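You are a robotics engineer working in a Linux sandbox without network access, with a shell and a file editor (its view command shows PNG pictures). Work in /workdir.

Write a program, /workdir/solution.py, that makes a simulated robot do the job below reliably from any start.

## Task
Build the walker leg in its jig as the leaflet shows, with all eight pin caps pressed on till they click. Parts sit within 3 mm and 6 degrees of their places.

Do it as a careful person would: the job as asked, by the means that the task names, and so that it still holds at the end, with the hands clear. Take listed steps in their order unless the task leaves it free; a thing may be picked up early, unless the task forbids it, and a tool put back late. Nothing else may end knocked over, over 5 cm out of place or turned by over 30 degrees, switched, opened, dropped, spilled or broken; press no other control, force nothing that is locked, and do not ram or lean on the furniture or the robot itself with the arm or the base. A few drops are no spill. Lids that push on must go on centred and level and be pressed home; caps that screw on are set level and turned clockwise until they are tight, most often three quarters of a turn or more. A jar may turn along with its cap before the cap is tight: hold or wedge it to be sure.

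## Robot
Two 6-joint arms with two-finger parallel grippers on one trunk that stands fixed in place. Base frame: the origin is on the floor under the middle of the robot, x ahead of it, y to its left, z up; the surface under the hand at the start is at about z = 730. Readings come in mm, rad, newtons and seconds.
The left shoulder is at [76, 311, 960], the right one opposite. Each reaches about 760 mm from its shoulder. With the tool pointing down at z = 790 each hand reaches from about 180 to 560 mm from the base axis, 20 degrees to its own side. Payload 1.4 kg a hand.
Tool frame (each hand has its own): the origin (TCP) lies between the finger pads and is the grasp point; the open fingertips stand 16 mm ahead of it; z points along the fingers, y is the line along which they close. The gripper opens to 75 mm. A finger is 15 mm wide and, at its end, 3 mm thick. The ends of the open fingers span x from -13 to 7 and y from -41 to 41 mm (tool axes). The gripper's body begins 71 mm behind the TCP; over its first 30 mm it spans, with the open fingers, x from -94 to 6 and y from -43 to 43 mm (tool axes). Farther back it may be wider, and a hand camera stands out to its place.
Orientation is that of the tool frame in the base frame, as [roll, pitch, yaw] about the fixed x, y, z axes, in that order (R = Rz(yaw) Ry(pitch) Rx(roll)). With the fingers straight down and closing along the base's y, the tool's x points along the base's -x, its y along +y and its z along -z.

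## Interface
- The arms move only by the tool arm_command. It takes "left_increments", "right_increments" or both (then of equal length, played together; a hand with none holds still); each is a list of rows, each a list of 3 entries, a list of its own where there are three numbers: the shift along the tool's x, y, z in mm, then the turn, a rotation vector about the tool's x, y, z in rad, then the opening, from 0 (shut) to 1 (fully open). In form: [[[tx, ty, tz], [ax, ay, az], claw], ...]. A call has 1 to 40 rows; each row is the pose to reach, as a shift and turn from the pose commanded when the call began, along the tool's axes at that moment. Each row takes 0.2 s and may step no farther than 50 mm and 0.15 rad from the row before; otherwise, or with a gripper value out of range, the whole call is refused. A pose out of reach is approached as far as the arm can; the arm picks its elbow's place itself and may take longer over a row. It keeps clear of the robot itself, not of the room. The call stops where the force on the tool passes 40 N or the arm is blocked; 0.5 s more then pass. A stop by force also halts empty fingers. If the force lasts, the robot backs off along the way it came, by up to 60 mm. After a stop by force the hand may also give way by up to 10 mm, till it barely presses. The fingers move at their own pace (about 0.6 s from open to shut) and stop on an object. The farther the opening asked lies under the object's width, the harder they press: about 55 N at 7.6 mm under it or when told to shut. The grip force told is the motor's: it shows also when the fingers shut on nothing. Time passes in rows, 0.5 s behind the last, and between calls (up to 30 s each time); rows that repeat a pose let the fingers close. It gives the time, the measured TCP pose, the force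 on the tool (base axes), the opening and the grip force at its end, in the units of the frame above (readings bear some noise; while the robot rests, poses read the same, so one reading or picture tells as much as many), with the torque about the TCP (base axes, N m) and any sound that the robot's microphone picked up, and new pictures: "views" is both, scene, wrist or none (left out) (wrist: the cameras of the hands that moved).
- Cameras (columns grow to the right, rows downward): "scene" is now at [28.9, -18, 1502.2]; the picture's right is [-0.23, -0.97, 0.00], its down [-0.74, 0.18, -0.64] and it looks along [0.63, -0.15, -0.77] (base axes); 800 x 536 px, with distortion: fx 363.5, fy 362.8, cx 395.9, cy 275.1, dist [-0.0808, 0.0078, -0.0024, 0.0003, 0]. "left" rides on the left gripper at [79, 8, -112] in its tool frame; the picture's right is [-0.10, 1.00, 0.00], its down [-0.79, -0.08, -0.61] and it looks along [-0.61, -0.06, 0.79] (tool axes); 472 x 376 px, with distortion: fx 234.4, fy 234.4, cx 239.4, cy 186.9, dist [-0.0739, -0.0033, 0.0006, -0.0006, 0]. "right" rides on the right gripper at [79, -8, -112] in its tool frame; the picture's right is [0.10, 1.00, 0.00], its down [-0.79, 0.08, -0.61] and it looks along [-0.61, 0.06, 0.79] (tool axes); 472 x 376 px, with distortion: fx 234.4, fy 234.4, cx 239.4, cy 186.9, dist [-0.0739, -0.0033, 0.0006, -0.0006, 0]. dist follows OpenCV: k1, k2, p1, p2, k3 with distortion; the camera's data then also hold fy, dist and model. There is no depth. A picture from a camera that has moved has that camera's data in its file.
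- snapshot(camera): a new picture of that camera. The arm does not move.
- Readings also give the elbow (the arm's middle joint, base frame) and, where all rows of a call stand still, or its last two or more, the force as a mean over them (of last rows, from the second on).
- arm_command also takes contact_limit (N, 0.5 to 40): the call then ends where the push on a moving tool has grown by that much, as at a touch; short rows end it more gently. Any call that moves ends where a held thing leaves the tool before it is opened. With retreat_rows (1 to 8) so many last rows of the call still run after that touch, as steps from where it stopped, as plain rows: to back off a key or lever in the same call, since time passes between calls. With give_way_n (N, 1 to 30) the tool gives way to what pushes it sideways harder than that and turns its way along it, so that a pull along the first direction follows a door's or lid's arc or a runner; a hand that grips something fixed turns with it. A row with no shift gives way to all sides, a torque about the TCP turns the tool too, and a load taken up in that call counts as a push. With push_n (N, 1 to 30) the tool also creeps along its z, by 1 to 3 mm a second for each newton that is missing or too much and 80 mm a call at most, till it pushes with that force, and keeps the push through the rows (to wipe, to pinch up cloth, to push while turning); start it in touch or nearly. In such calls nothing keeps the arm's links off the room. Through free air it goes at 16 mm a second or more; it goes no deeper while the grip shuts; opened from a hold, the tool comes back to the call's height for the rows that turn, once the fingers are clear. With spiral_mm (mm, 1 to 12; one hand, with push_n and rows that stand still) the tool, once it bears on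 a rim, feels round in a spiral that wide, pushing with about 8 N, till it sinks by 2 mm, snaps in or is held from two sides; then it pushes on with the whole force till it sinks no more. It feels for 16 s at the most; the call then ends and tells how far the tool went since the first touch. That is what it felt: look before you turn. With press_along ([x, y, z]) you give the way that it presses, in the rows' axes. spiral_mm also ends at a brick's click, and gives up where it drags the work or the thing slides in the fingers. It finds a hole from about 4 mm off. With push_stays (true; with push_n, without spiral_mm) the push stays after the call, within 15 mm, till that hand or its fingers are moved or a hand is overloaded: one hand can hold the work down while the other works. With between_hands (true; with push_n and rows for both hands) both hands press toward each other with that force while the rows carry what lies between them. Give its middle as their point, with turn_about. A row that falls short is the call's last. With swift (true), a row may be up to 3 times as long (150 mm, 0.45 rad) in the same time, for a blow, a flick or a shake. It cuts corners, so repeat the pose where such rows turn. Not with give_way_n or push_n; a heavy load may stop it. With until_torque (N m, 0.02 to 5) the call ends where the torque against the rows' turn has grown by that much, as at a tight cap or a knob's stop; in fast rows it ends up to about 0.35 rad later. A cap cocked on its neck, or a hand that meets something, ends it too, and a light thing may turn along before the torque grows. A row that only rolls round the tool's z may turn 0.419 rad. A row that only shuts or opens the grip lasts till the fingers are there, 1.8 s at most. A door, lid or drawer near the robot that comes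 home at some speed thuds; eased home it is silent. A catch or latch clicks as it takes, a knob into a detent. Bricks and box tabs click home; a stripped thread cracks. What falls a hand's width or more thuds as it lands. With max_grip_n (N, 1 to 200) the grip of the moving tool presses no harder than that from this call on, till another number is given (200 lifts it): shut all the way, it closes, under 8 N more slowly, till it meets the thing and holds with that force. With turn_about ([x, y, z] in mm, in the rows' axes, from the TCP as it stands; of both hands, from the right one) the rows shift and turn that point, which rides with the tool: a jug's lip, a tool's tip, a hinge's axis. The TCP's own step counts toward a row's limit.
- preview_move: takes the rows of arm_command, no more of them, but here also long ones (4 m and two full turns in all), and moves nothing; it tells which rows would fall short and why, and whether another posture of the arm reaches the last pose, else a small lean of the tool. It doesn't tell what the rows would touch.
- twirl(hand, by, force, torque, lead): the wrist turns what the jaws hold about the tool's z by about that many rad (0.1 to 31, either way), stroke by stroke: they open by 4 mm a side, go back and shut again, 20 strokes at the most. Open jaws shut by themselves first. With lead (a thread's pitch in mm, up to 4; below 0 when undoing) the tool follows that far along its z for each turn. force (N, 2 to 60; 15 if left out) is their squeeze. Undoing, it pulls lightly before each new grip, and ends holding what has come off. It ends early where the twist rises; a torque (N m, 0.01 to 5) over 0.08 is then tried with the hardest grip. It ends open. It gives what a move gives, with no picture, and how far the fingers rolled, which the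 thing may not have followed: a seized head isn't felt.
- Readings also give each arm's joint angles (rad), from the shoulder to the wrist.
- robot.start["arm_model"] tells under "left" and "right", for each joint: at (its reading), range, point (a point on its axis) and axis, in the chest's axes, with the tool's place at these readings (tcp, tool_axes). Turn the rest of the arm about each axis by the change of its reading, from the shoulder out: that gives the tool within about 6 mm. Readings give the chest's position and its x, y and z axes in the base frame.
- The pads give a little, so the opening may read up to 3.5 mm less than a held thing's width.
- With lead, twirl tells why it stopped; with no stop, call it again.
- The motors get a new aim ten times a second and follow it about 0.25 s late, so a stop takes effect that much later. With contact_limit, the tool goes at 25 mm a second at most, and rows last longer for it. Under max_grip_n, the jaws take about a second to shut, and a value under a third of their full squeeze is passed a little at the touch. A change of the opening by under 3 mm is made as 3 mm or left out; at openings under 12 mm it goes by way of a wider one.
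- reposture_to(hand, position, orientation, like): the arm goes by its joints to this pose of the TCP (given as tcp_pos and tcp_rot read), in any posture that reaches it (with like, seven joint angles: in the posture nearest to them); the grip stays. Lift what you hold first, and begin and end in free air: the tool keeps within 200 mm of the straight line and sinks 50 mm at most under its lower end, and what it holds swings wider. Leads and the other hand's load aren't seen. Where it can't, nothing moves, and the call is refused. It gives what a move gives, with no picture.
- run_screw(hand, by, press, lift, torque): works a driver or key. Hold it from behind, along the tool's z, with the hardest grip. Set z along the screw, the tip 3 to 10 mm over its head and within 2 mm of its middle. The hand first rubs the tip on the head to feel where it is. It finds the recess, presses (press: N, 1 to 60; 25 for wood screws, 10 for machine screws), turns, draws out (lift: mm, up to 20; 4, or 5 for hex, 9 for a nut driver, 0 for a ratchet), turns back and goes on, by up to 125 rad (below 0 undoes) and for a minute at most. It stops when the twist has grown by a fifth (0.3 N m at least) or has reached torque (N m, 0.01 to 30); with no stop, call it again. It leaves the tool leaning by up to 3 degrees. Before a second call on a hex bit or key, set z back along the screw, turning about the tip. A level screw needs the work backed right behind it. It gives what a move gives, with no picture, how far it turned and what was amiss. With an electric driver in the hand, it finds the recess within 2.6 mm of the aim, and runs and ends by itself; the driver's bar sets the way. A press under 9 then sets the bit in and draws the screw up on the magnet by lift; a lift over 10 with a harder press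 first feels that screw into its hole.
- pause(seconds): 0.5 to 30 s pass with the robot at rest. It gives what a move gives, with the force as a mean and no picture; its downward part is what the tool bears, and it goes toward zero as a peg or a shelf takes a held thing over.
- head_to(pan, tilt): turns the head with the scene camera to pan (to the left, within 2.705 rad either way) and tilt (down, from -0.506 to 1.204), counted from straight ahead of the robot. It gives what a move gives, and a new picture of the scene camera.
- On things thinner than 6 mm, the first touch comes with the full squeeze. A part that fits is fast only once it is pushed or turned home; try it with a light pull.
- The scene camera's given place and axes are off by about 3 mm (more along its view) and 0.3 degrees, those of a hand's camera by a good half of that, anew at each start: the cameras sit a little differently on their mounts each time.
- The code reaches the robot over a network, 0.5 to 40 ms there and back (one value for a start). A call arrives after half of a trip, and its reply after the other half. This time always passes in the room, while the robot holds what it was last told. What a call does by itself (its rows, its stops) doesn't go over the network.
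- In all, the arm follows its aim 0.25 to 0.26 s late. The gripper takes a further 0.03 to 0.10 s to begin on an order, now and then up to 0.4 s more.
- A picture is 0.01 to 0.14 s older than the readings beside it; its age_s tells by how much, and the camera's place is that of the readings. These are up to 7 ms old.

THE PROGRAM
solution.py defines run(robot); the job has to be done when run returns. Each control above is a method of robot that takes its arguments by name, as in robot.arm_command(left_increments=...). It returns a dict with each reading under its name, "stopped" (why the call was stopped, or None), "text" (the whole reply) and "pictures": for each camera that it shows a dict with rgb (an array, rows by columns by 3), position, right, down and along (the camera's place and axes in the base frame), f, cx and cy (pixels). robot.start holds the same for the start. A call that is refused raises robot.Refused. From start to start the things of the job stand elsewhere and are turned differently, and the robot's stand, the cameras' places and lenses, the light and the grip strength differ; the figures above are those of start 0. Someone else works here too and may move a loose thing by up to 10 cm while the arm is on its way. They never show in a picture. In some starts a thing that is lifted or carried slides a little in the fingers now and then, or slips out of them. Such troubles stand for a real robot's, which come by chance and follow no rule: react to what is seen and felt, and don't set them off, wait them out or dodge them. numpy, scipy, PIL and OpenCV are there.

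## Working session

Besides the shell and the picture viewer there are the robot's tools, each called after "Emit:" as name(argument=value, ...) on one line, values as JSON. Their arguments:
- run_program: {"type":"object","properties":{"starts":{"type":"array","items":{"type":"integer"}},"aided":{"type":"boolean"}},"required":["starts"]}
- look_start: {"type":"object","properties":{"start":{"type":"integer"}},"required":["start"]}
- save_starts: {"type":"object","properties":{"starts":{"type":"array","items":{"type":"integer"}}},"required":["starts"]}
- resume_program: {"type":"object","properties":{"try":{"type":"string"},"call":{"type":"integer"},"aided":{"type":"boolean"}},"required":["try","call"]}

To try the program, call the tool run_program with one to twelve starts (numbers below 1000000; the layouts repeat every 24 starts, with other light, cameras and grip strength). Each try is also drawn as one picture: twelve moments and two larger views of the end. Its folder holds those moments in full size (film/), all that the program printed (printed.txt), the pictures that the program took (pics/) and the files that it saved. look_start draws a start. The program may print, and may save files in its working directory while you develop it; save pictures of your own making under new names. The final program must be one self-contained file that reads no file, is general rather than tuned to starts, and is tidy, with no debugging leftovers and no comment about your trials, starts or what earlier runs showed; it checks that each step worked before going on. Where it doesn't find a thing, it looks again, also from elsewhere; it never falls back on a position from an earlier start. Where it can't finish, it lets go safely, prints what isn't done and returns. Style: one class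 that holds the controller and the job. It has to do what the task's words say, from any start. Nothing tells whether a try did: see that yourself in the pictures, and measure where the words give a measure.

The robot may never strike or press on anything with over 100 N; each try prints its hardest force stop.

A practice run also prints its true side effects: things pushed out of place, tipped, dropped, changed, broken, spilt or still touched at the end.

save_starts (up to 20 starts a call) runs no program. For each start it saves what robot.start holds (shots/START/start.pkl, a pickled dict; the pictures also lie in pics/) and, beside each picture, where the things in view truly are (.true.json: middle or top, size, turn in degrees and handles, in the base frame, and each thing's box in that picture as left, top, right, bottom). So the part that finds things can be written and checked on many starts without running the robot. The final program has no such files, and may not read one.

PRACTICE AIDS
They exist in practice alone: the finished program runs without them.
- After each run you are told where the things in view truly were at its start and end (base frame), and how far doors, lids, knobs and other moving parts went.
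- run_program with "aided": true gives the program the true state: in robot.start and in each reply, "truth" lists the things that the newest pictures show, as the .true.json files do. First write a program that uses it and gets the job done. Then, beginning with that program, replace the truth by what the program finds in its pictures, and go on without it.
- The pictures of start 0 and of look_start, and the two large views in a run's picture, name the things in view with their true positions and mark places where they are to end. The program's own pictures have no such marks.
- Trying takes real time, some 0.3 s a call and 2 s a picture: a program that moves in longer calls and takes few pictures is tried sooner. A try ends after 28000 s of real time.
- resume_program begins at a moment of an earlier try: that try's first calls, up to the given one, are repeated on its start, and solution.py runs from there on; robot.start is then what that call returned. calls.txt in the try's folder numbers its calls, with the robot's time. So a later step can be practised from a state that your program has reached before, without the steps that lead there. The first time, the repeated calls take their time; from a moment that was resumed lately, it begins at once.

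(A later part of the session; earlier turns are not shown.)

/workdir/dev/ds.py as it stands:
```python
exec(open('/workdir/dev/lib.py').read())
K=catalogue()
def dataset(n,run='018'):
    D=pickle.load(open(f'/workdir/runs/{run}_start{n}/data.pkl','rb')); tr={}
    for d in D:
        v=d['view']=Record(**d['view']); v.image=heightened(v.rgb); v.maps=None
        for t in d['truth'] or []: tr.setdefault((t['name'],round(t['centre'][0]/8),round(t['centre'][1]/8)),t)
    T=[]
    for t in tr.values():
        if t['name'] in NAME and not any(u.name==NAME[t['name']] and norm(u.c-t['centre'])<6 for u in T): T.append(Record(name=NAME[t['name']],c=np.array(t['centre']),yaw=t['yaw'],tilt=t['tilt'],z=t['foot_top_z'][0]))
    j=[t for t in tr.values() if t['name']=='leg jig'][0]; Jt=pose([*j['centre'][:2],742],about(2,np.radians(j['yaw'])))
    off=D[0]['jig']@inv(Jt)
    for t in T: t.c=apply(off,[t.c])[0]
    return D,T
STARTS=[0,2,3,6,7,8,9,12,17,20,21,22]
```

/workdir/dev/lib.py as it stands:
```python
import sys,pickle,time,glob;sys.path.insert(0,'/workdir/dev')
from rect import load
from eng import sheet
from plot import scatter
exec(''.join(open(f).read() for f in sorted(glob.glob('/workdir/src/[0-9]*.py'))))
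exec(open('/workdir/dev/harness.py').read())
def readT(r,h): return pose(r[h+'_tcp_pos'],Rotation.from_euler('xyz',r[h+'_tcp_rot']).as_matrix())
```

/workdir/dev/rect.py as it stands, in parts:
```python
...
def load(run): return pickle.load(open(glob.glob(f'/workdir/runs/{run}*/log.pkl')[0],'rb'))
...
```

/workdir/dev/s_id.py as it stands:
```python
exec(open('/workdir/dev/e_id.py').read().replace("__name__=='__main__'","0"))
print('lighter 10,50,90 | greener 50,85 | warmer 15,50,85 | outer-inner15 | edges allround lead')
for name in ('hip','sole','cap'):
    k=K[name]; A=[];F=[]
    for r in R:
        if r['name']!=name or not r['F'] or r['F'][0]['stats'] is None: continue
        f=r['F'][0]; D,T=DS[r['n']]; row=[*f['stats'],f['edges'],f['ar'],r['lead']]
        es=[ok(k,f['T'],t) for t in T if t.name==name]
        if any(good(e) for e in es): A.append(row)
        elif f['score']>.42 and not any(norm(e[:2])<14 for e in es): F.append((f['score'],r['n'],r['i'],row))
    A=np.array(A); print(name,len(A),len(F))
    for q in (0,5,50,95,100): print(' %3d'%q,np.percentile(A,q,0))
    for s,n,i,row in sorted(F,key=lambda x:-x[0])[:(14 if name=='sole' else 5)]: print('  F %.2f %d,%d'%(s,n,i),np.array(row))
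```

View /workdir/start0/pics/000_scene.png

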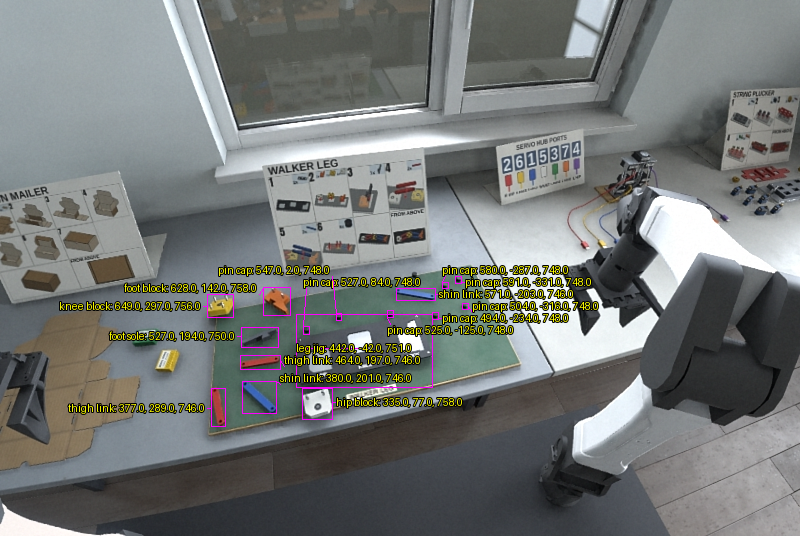

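```bash
cd /workdir && head -70 runs/017_start5/printed.txt | cut -c1-150; tail -3 runs/017_start5/calls.txt | cut -c1-200; python3 - <<'E'
import pickle
L=pickle.load(open('/workdir/runs/017_start5/log.pkl','rb'))
for i in (35,36,37,38,39,40,200,201,202,203):
    n,k,r=L[i]; print(i,n,{a:b for a,b in r.items() if a not in('pictures','truth','text') and ('left' in a or 'right' not in a)} if i in(38,) else '', r['text'][:150].replace('\n',' | ') if i!=38 else '')
for i,(n,k,r) in enumerate(L):
    if r.get('heard'): print(i,r['heard'])
E
```

```text
29 hip left True 0.9 lean 0
  33 pick [-0.1 -0.1 -0.5|0.06 -0.41 0.15]
  lean at seat 0 False 6.2
  39 hover 13 [0.5 1.3 14.7|1.32 -0.23 -0.01]
  40   seen False 0.00 0.68 [0.5 0.9 15.1|1.22 -0.19 -0.20]
  41 hover 5 [-0.7 -0.5 3.1|0.17 0.03 -0.06]
  42   seen False 0.00 0.70 [-0.7 -0.5 3.0|0.15 0.05 -0.09]
  43 pressed [] [5.7 -4.5 1.6|-0.59 -0.98 0.32]
  44   seen False 0.00 0.67 [5.8 -4.4 1.5|-0.47 -1.04 0.36]
  48 RESULT 0.34 jig [0.0 0.0 0.0|0.00 0.00 0.00] [4.4 2.8 -10.3|-1.77 1.13 0.07]
49 knee left True 1.4 lean 15
  53 pick [0.4 -3.3 1.0|0.02 -0.11 -0.45]
  lean at seat 15 True 0.3
  58 hover 13 [-8.9 10.1 -0.2|1.94 3.18 1.39]
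  59   seen True 0.65 0.73 [-9.2 10.5 -0.1|1.92 2.67 1.21]
  60 hover 5 [-1.3 1.4 2.2|0.59 -0.09 0.19]
  61   seen True 0.66 0.74 [-2.1 1.4 2.5|0.56 0.07 0.23]
  62 pressed [] [-0.2 -0.9 0.7|0.30 -0.12 -0.21]
  63   seen True 0.69 0.73 [-0.3 -0.7 0.6|0.27 -0.09 -0.14]
  67 RESULT 0.79 jig [-0.3 -0.6 0.0|0.00 0.00 -0.07] [-0.6 -0.2 0.5|-0.15 0.04 -0.17]
68 foot right True 3.7 lean 30
  73 pick [-1.4 2.2 1.1|0.28 -0.28 0.31]
  lean at seat 31 True 1.1
  78 hover 13 [1.1 0.7 13.9|-1.28 -0.14 1.22]
  79   seen True 0.62 0.81 [0.4 -0.7 13.7|-1.44 -0.02 1.22]
  80 hover 5 [-1.2 -1.2 5.1|-0.39 0.05 0.37]
  81   seen True 0.59 0.79 [-1.4 -0.4 5.2|-0.27 0.09 0.49]
  82 pressed [] [0.5 -1.1 0.1|0.12 -0.01 -0.46]
  83   seen True 0.55 0.61 [0.4 -1.0 -0.1|0.05 0.10 -0.47]
  87 RESULT 0.71 jig [-0.0 -1.0 0.0|0.00 0.00 -0.02] [-0.0 -0.6 -0.2|0.63 -0.10 -0.60]
88 sole right True 0.8 lean 0
  92 pick [0.1 -1.2 -0.4|-0.45 -0.07 -0.26]
  lean at seat 1 False 6.8
  97 hover 13 [1.4 0.6 15.1|-1.34 0.80 0.02]
  98   seen True 0.47 0.68 [0.7 0.8 15.1|-1.52 0.91 -0.04]
  99 hover 5 [-0.7 1.0 5.2|-0.16 0.49 0.18]
  100   seen True 0.55 0.65 [-0.9 0.8 5.3|-0.35 0.61 0.05]
  101 pressed [] [1.8 -2.9 8.1|0.34 -0.69 -0.45]
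  102   seen False 0.44 0.66 [1.8 -3.0 8.1|-0.04 -0.53 -0.36]
  106 RESULT 0.49 jig [0.1 -0.9 0.0|0.00 0.00 -0.00] [1.7 -0.4 0.7|-0.10 0.22 -0.09]
107 thigh left True 2.0 lean 0
  112 pick [0.8 -1.4 -0.7|-0.13 0.11 0.06]
  lean at seat 0 True 0.0
  117 hover 13 [-0.1 -0.2 15.8|-1.08 0.82 -1.00]
  118   seen True 0.55 0.63 [1.5 -1.3 16.5|-1.44 0.63 -0.83]
  119 hover 5 [-0.6 0.6 4.3|-0.59 0.48 -0.41]
  120   seen True 0.52 0.66 [-1.4 1.5 4.1|-0.29 0.59 -0.24]
  121 light [0.1 0.0 -0.9|0.78 0.05 0.23]
  122 pressed [] [-0.2 -0.4 -1.1|0.64 0.12 0.27]
  123   seen True 0.55 0.73 [-0.2 -0.5 -0.7|0.44 0.00 0.12]
  127 RESULT 0.74 jig [-1.3 -0.1 0.0|0.00 0.00 -0.01] [0.1 0.5 1.0|-1.11 -0.45 -0.59]
128 thigh left True 1.6 lean 8
  132 pick [0.7 -0.4 -0.3|0.16 -0.11 -0.06]
  lean at seat 7 True 0.1
  137 hover 13 [-1.2 -2.1 16.3|1.08 -1.35 -1.74]
  138   seen True 0.44 0.36 [-1.9 -0.7 16.7|0.89 -1.47 -1.31]
  139 hover 5 [-0.5 2.0 2.9|0.36 0.09 -0.25]
  140   seen True 0.39 0.38 [-0.8 1.6 3.2|0.49 0.08 -0.07]
  141 light [-1.5 -1.2 -2.1|-0.17 0.60 0.35]
  142 pressed [] [0.2 -2.6 -4.3|-0.46 0.24 0.40]
  143   seen True 0.40 0.43 [0.2 -2.1 -4.7|-0.62 0.14 0.64]
  147 RESULT 0.61 jig [-1.6 -1.2 0.0|0.00 0.00 -0.19] [-0.7 1.5 4.6|-2.57 -0.79 -0.76]
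148 shin right True 2.0 lean 8
  153 pick [0.9 -0.9 -0.0|0.06 -0.02 0.02]
  lean at seat 8 True 0.1
  158 hover 13 [1.0 0.5 15.1|1.44 0.99 0.87]
  159   seen True 0.58 0.85 [-0.1 0.1 15.4|1.18 1.10 0.62]
  160 hover 5 [-0.3 0.6 5.5|0.23 0.21 0.71]
  161   seen True 0.55 0.80 [-0.7 0.2 5.6|0.11 0.28 0.76]
  162 light [0.3 0.9 -0.3|-0.12 0.01 -0.32]
286 445.4 s arm_command
287 446.8 s arm_command
288 446.8 s snapshot
35 arm_command  t: 63.3 | left_tcp_pos: [434.5, 122.6, 799.9] | left_tcp_rot: [-3.121, -0.002, 1.528] | left_contact_force: [-0.7, 1.5, -3.4] | left_moment: [-0.04, -0.09, 0.
36 snapshot  taken
37 arm_command  t: 69.2 | left_tcp_pos: [413.4, 172.9, 805.5] | left_tcp_rot: [3.033, 0.061, -2.021] | left_contact_force: [1.3, -0.5, -2.2] | left_moment: [0.0, 0.02, -0.03]
38 arm_command {'stopped': None, 't': 70.3, 'left_tcp_pos': [420.7, 179.6, 806.2], 'left_tcp_rot': [3.044, 0.092, -1.801], 'left_contact_force': [2.3, -1.4, -0.5], 'left_moment': [-0.03, 0.03, -0.02], 'left_gripper_width': 52.9, 'left_grasp_force': 53.8, 'left_joint angles': [0.246, 0.654, 0.0, 1.655, 0.932, 1.66, 1.595], 'left_elbow': [235.1, 255.9, 1168.9], "left joints allow a turn about the tool's z of": [3.84, -0.349], 'chest position': [0.0, 0.0, 959.9], 'chest axes': [[1.0, 0.0, 0.0], [0.0, 1.0, 0.0], [0.0, 0.0, 1.0]], 'head pan, tilt': [-0.251, 1.115]} 
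39 arm_command  t: 71.6 | left_tcp_pos: [422.3, 182.5, 785.9] | left_tcp_rot: [3.056, 0.073, -1.789] | left_contact_force: [0.0, -1.2, 0.2] | left_moment: [0.02, 0.02, 0.03] | 
40 snapshot  taken
200 arm_command  t: 304.1 | left_tcp_pos: [253.7, 479.5, 973.3] | left_tcp_rot: [-3.114, -0.028, -3.096] | left_contact_force: [1.3, 1.7, 0.6] | left_moment: [0.02, -0.01, 0.0
201 snapshot  taken
202 arm_command  t: 308.1 | left_tcp_pos: [253.7, 479.5, 973.3] | left_tcp_rot: [-3.114, -0.028, -3.096] | left_contact_force: [0.7, 0.0, 0.4] | left_moment: [-0.04, -0.02, 0.
203 arm_command  t: 311.1 | left_tcp_pos: [253.7, 479.6, 973.3] | left_tcp_rot: [-3.114, -0.028, -3.096] | left_contact_force: [1.6, 0.3, 0.5] | left_moment: [-0.01, 0.0, 0.03
263 snap
283 snap
```

```bash
cd /workdir && cat dev/t_plan.py; cat show_truth.py | head -30; ls shots | tr '\n' ' '
```

```text
exec(open('/workdir/dev/lib.py').read())
import json
s=open('dev/ctl0.py').read()+open('dev/plan0.py').read();exec(s)
t=time.time();K=catalogue();print(time.time()-t,{k:len(v.grasps) for k,v in K.items()})
NAME={'hip block':'hip','knee block':'knee','foot block':'foot','foot sole':'sole','thigh link':'thigh','shin link':'shin','pin cap':'cap'}
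def layout(s):
    T={}
    for c in('scene','left','right'):
        for t in json.load(open(f'shots/{s}/pics/000_{c}.true.json'))['things']: T[(t['name'],tuple(t['centre']))]=t
    return list(T.values())
def guess(t,board):
    k=K[NAME[t['name']]];c=np.array(t['centre']);R=about(2,np.radians(t['yaw']));tl=np.radians(t['tilt'])
    if t['tilt']>80:
        R=R@(about(0,tl) if k.name in('thigh','shin') else about(1,np.pi/2)) if k.name!='sole' else about(2,np.radians(t['yaw']))@about(1,np.pi/2)
    elif t['tilt']>2:
        p=apply(inv(board),[c])[0];d=np.abs(p[:2])-BOARD_SIZE/2;i=d.argmax();out=board[:3,i]*np.sign(p[i])
        if k.name in('thigh','shin'): out=R[:,0]*np.sign(R[:,0]@out)
        R=rot(np.cross(Z,out)*tl)@R
    mid=(k.body.hull.min(0)+k.body.hull.max(0))/2;mid[2]=t['size'][2]/2
    T=pose(c-R@mid,R);low=apply(T,k.body.hull)[:,2].min()
    on=(np.abs(apply(inv(board),[c])[0,:2])<BOARD_SIZE/2).all()
    return k,shifted(T,Z*(((BOARD if on else TABLE) if not 2<t['tilt']<80 else TABLE)-low))
if __name__=='__main__':
  for s in map(int,sys.argv[1:]):
    st=pickle.load(open(f'shots/{s}/start.pkl','rb'));b=LegBuilder(Record(start=st));L=layout(s)
    j=[t for t in L if t['name']=='leg jig'][0];b.jig=pose([*j['centre'][:2],BOARD],about(2,np.radians(j['yaw'])))
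    bb=[t for t in L if 'board' in t['name']]
    b.board=pose([*bb[0]['centre'][:2],BOARD],about(2,np.radians(bb[0]['yaw']))) if bb else b.jig@pose([-2,38,0])
    b.built=[(SHAPES['jig'],np.eye(4))];b.seats=seats_of_leg();b.loose=[];b.busy=None
    for t in L:
        if t['name'] in NAME:
            k,T=guess(t,b.board);p=apply(T,k.body.hull);b.loose.append(Record(kind=k,T=T,ring=convex(p[:,:2]),top=p[:,2].max()))
    out=[];t0=time.time()
    for seat in b.seats:
        c=[t for t in b.loose if t.kind.name==seat.name]
        if not c: continue
        th=c[0];p=b.plan_pick(th,b.arms)
        if p is None: out.append(f'{seat.name}{th.T[:2,3].round()}:NONE')
        else: out.append(f"{seat.name[0]}{p.arm.name[0].upper()}{'' if p.seat else '*'}{p.cost:.0f}/{np.degrees(np.arccos(min(1,-p.tool[2,2]))):.0f}")
        b.loose=[t for t in b.loose if t is not th];seat.filled=True;b.built.append((SHAPES[seat.name],seat.T))
    print(s,'%.0fs'%(time.time()-t0),' '.join(out),flush=True)
import json,sys
for s in sys.argv[1:]:
    d=json.load(open(f'shots/{s}/pics/000_scene.true.json'))
    print('start',s,[k for k in d if k!='things'])
    for t in d['things']:
        print('  ',t['name'],t['centre'],t['size'],t['yaw'],t['tilt'],t['foot_top_z'],{k:v for k,v in t.items() if k not in('name','centre','size','yaw','tilt','foot_top_z','box')})
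0 1 10 11 12 13 14 15 16 17 18 19 2 20 21 22 23 24 25 26 27 28 29 3 30 31 4 5 6 7 8 9 
```

```bash
cd /workdir && ls -la /tmp/id1.pkl /tmp/id2.pkl && python3 dev/s_id.py && python3 dev/e_id.py
```

```text
-rw-r--r-- 1 agent agent 2988233 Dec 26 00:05 /tmp/id1.pkl
-rw-r--r-- 1 agent agent 2330030 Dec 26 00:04 /tmp/id2.pkl
lighter 10,50,90 | greener 50,85 | warmer 15,50,85 | outer-inner15 | edges allround lead
hip 16 4
   0 [ 0.01  0.58  0.76 -0.19 -0.16 -0.13 -0.13 -0.02 -0.99  0.67  0.68  0.5 ]
   5 [ 0.07  0.61  0.77 -0.16 -0.15  0.01  0.02  0.05 -0.85  0.72  0.71  0.58]
  50 [ 0.41  0.81  0.91 -0.15 -0.14  0.07  0.08  0.09 -0.58  0.81  0.81  0.84]
  95 [ 0.6   0.95  1.04 -0.14 -0.12  0.09  0.12  0.14 -0.18  0.89  0.89  0.91]
 100 [ 0.61  0.97  1.06 -0.14 -0.12  0.11  0.2   0.27 -0.11  0.91  0.89  0.93]
  F 0.46 12,7 [-0.3   0.55  0.83 -0.14 -0.09 -0.06 -0.02  0.07  0.47  0.47  0.45  0.37]
  F 0.46 2,6 [-0.01  0.45  0.81 -0.14 -0.09 -0.03  0.02  0.15  0.04  0.49  0.42  0.51]
  F 0.44 12,7 [-0.33  0.4   0.84 -0.14 -0.1  -0.06 -0.02  0.08  0.5   0.46  0.43  0.31]
  F 0.44 6,11 [-0.15  0.4   0.91 -0.13 -0.09 -0.02  0.02  0.17  0.23  0.51  0.37  0.34]
sole 29 38
   0 [-1.12 -0.23 -0.09 -0.17 -0.16 -0.05 -0.04 -0.03 -0.44  0.41  0.36  0.33]
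   5 [-1.04 -0.08 -0.   -0.17 -0.16 -0.04 -0.03 -0.01 -0.35  0.48  0.44  0.38]
  50 [-0.55  0.23  0.28 -0.16 -0.14 -0.03 -0.02  0.01  0.41  0.58  0.58  0.82]
  95 [ 0.14  0.52  0.56 -0.15 -0.11 -0.01 -0.    0.04  1.26  0.76  0.73  0.99]
 100 [ 0.35  0.53  0.57 -0.15 -0.09 -0.01  0.    0.09  1.56  0.8   0.74  1.  ]
  F 0.59 8,19 [-0.94 -0.49  0.1  -0.2  -0.14 -0.82 -0.25  0.08  0.89  0.61  0.58  0.35]
  F 0.59 6,10 [ 0.1   0.55  0.94 -0.1  -0.    0.01  0.1   0.16 -0.02  0.66  0.52  0.34]
  F 0.59 9,6 [-0.19  0.58  0.93 -0.1  -0.09  0.09  0.14  0.17  0.25  0.62  0.55  0.44]
  F 0.57 20,9 [ 0.47  0.49  0.52 -0.15 -0.15 -0.    0.01  0.01 -0.01  0.65  0.5   0.34]
  F 0.56 21,6 [-0.5  -0.32 -0.26 -0.17 -0.15  0.17  0.2   0.24  0.7   0.73  0.5   0.54]
  F 0.55 8,18 [-1.01 -0.11  0.03 -0.19 -0.15 -1.12 -0.97 -0.82  0.79  0.63  0.47  0.35]
  F 0.55 8,13 [ 0.34  0.45  0.49 -0.15 -0.14 -0.01 -0.    0.   -0.63  0.66  0.44  0.33]
  F 0.54 6,10 [ 0.07  0.71  0.93 -0.11 -0.09  0.08  0.13  0.17 -0.04  0.57  0.51  0.29]
  F 0.53 8,12 [ 0.34  0.5   0.56 -0.15 -0.14 -0.01 -0.    0.   -0.46  0.55  0.51  0.33]
  F 0.53 8,10 [-0.61  0.7   0.76 -0.14 -0.1  -0.01 -0.01  0.02  0.66  0.6   0.58  0.37]
  F 0.52 9,5 [-0.4   0.54  0.87 -0.11 -0.09  0.07  0.12  0.16  0.3   0.55  0.48  0.47]
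  F 0.51 21,5 [ 0.2   0.33  0.36 -0.15 -0.15 -0.02 -0.01  0.   -0.28  0.62  0.4   0.4 ]
  F 0.51 0,14 [-0.3  -0.23 -0.05 -0.16 -0.12  0.    0.02  0.04  0.1   0.49  0.52  0.68]
  F 0.49 8,9 [ 0.18  0.28  0.44 -0.18 -0.17 -0.02 -0.01  0.01 -0.26  0.61  0.37  0.45]
cap 161 56
   0 [-1.77 -0.69 -0.59 -0.17 -0.16 -0.15 -0.02  0.01  0.24  0.39  0.39  0.34]
   5 [-1.62 -0.56 -0.45 -0.17 -0.15 -0.04 -0.    0.02  0.6   0.53  0.49  0.68]
  50 [-1.26 -0.33 -0.23 -0.15 -0.08 -0.    0.02  0.05  1.2   0.65  0.65  1.07]
  95 [-0.75 -0.03  0.15 -0.13 -0.01  0.02  0.04  0.11  1.71  0.78  0.79  1.11]
 100 [-0.27  0.14  0.27 -0.13  0.01  0.04  0.07  0.38  2.12  0.83  0.84  1.14]
  F 0.77 7,13 [-1.03 -0.51 -0.25 -0.15 -0.1  -0.01  0.02  0.04  0.95  0.77  0.77  0.91]
  F 0.76 7,14 [-1.4  -0.21 -0.14 -0.15 -0.09  0.02  0.02  0.04  1.26  0.75  0.77  1.09]
  F 0.74 8,16 [-1.42 -0.38 -0.34 -0.15 -0.04 -0.02  0.01  0.02  1.35  0.73  0.75  1.09]
  F 0.70 3,11 [-1.43 -0.42 -0.38 -0.16 -0.09 -0.03  0.01  0.03  1.28  0.69  0.71  1.08]
  F 0.70 21,9 [-1.12 -0.47 -0.27 -0.15 -0.09 -0.    0.02  0.04  0.97  0.7   0.69  1.01]
hip 13 med 0.79 low 0.67/17/6 0.76/9/13 0.78/0/9 0.78/7/2 rms [0.5 1.2 1.  0.4 0.4] 
  miss [] 
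  wrong 0  
  false 0.46/12/7/338/2 0.46/2/6/363/-9 0.44/12/7/324/-18 0.44/6/11/338/-62 0.36/12/8/305/-275 0.36/6/10/338/-40
knee 13 med 0.77 low 0.68/3/2 0.69/8/4 0.7/2/2 0.7/8/6 rms [1.  1.  0.8 0.3 0.4] 
  miss [] 
  wrong 0  
  false 0.45/8/6/411/498 0.38/6/6/513/408 0.38/6/5/518/404 0.33/8/4/419/499 0.11/8/7/317/405 0.1/2/6/371/73
foot 14 med 0.77 low 0.65/20/2 0.66/17/5 0.68/22/16 0.74/0/2 rms [0.6 0.7 0.8 0.3 0.5] 
  miss [] 
  wrong 0  
  false 
sole 18 med 0.57 low 0.39/22/9 0.48/9/12 0.48/17/4 0.49/3/16 rms [0.4 0.7 0.5 0.5 0.3] 
  miss [] 
  wrong 1 (8,1 0.33 [ -8 -24   1  13  90]) 
  false 0.59/9/6/278/-100 0.59/8/19/534/-142 0.59/6/10/336/-12 0.57/20/9/372/-410 0.56/21/6/290/192 0.55/8/18/536/-144
cap 121 med 0.64 low 0.39/22/13 0.46/3/7 0.46/22/9 0.47/8/10 rms [0.8 0.8 0.5 0.  0.2] 
  miss [(7, 9), (8, 1), (22, 11), (22, 12), (22, 13)] 
  wrong 2 (3,9 0.43 [ 0 11  1  0 90]) (22,14 0.70 [  0  -2  -1   0 -86]) 
  false 0.61/0/3/459/156 0.58/20/4/508/190 0.57/0/9/328/82 0.56/22/1/520/70 0.55/21/2/596/214 0.55/20/3/507/187
thigh 27 med 0.71 low 0.48/17/8 0.57/22/15 0.58/17/1 0.6/8/5 rms [0.7 0.9 1.3 0.4 0.5] 
  miss [] 
  wrong 0  
  false 0.14/21/5/445/285 0.08/17/10/342/12
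shin 29 med 0.72 low 0.55/22/7 0.6/0/16 0.6/17/9 0.6/20/6 rms [0.8 1.  0.6 0.3 0.8] 
  miss [] 
  wrong 0  
  false 0.25/9/6/276/-36 0.18/17/13/596/-212 0.08/7/13/510/-255
```

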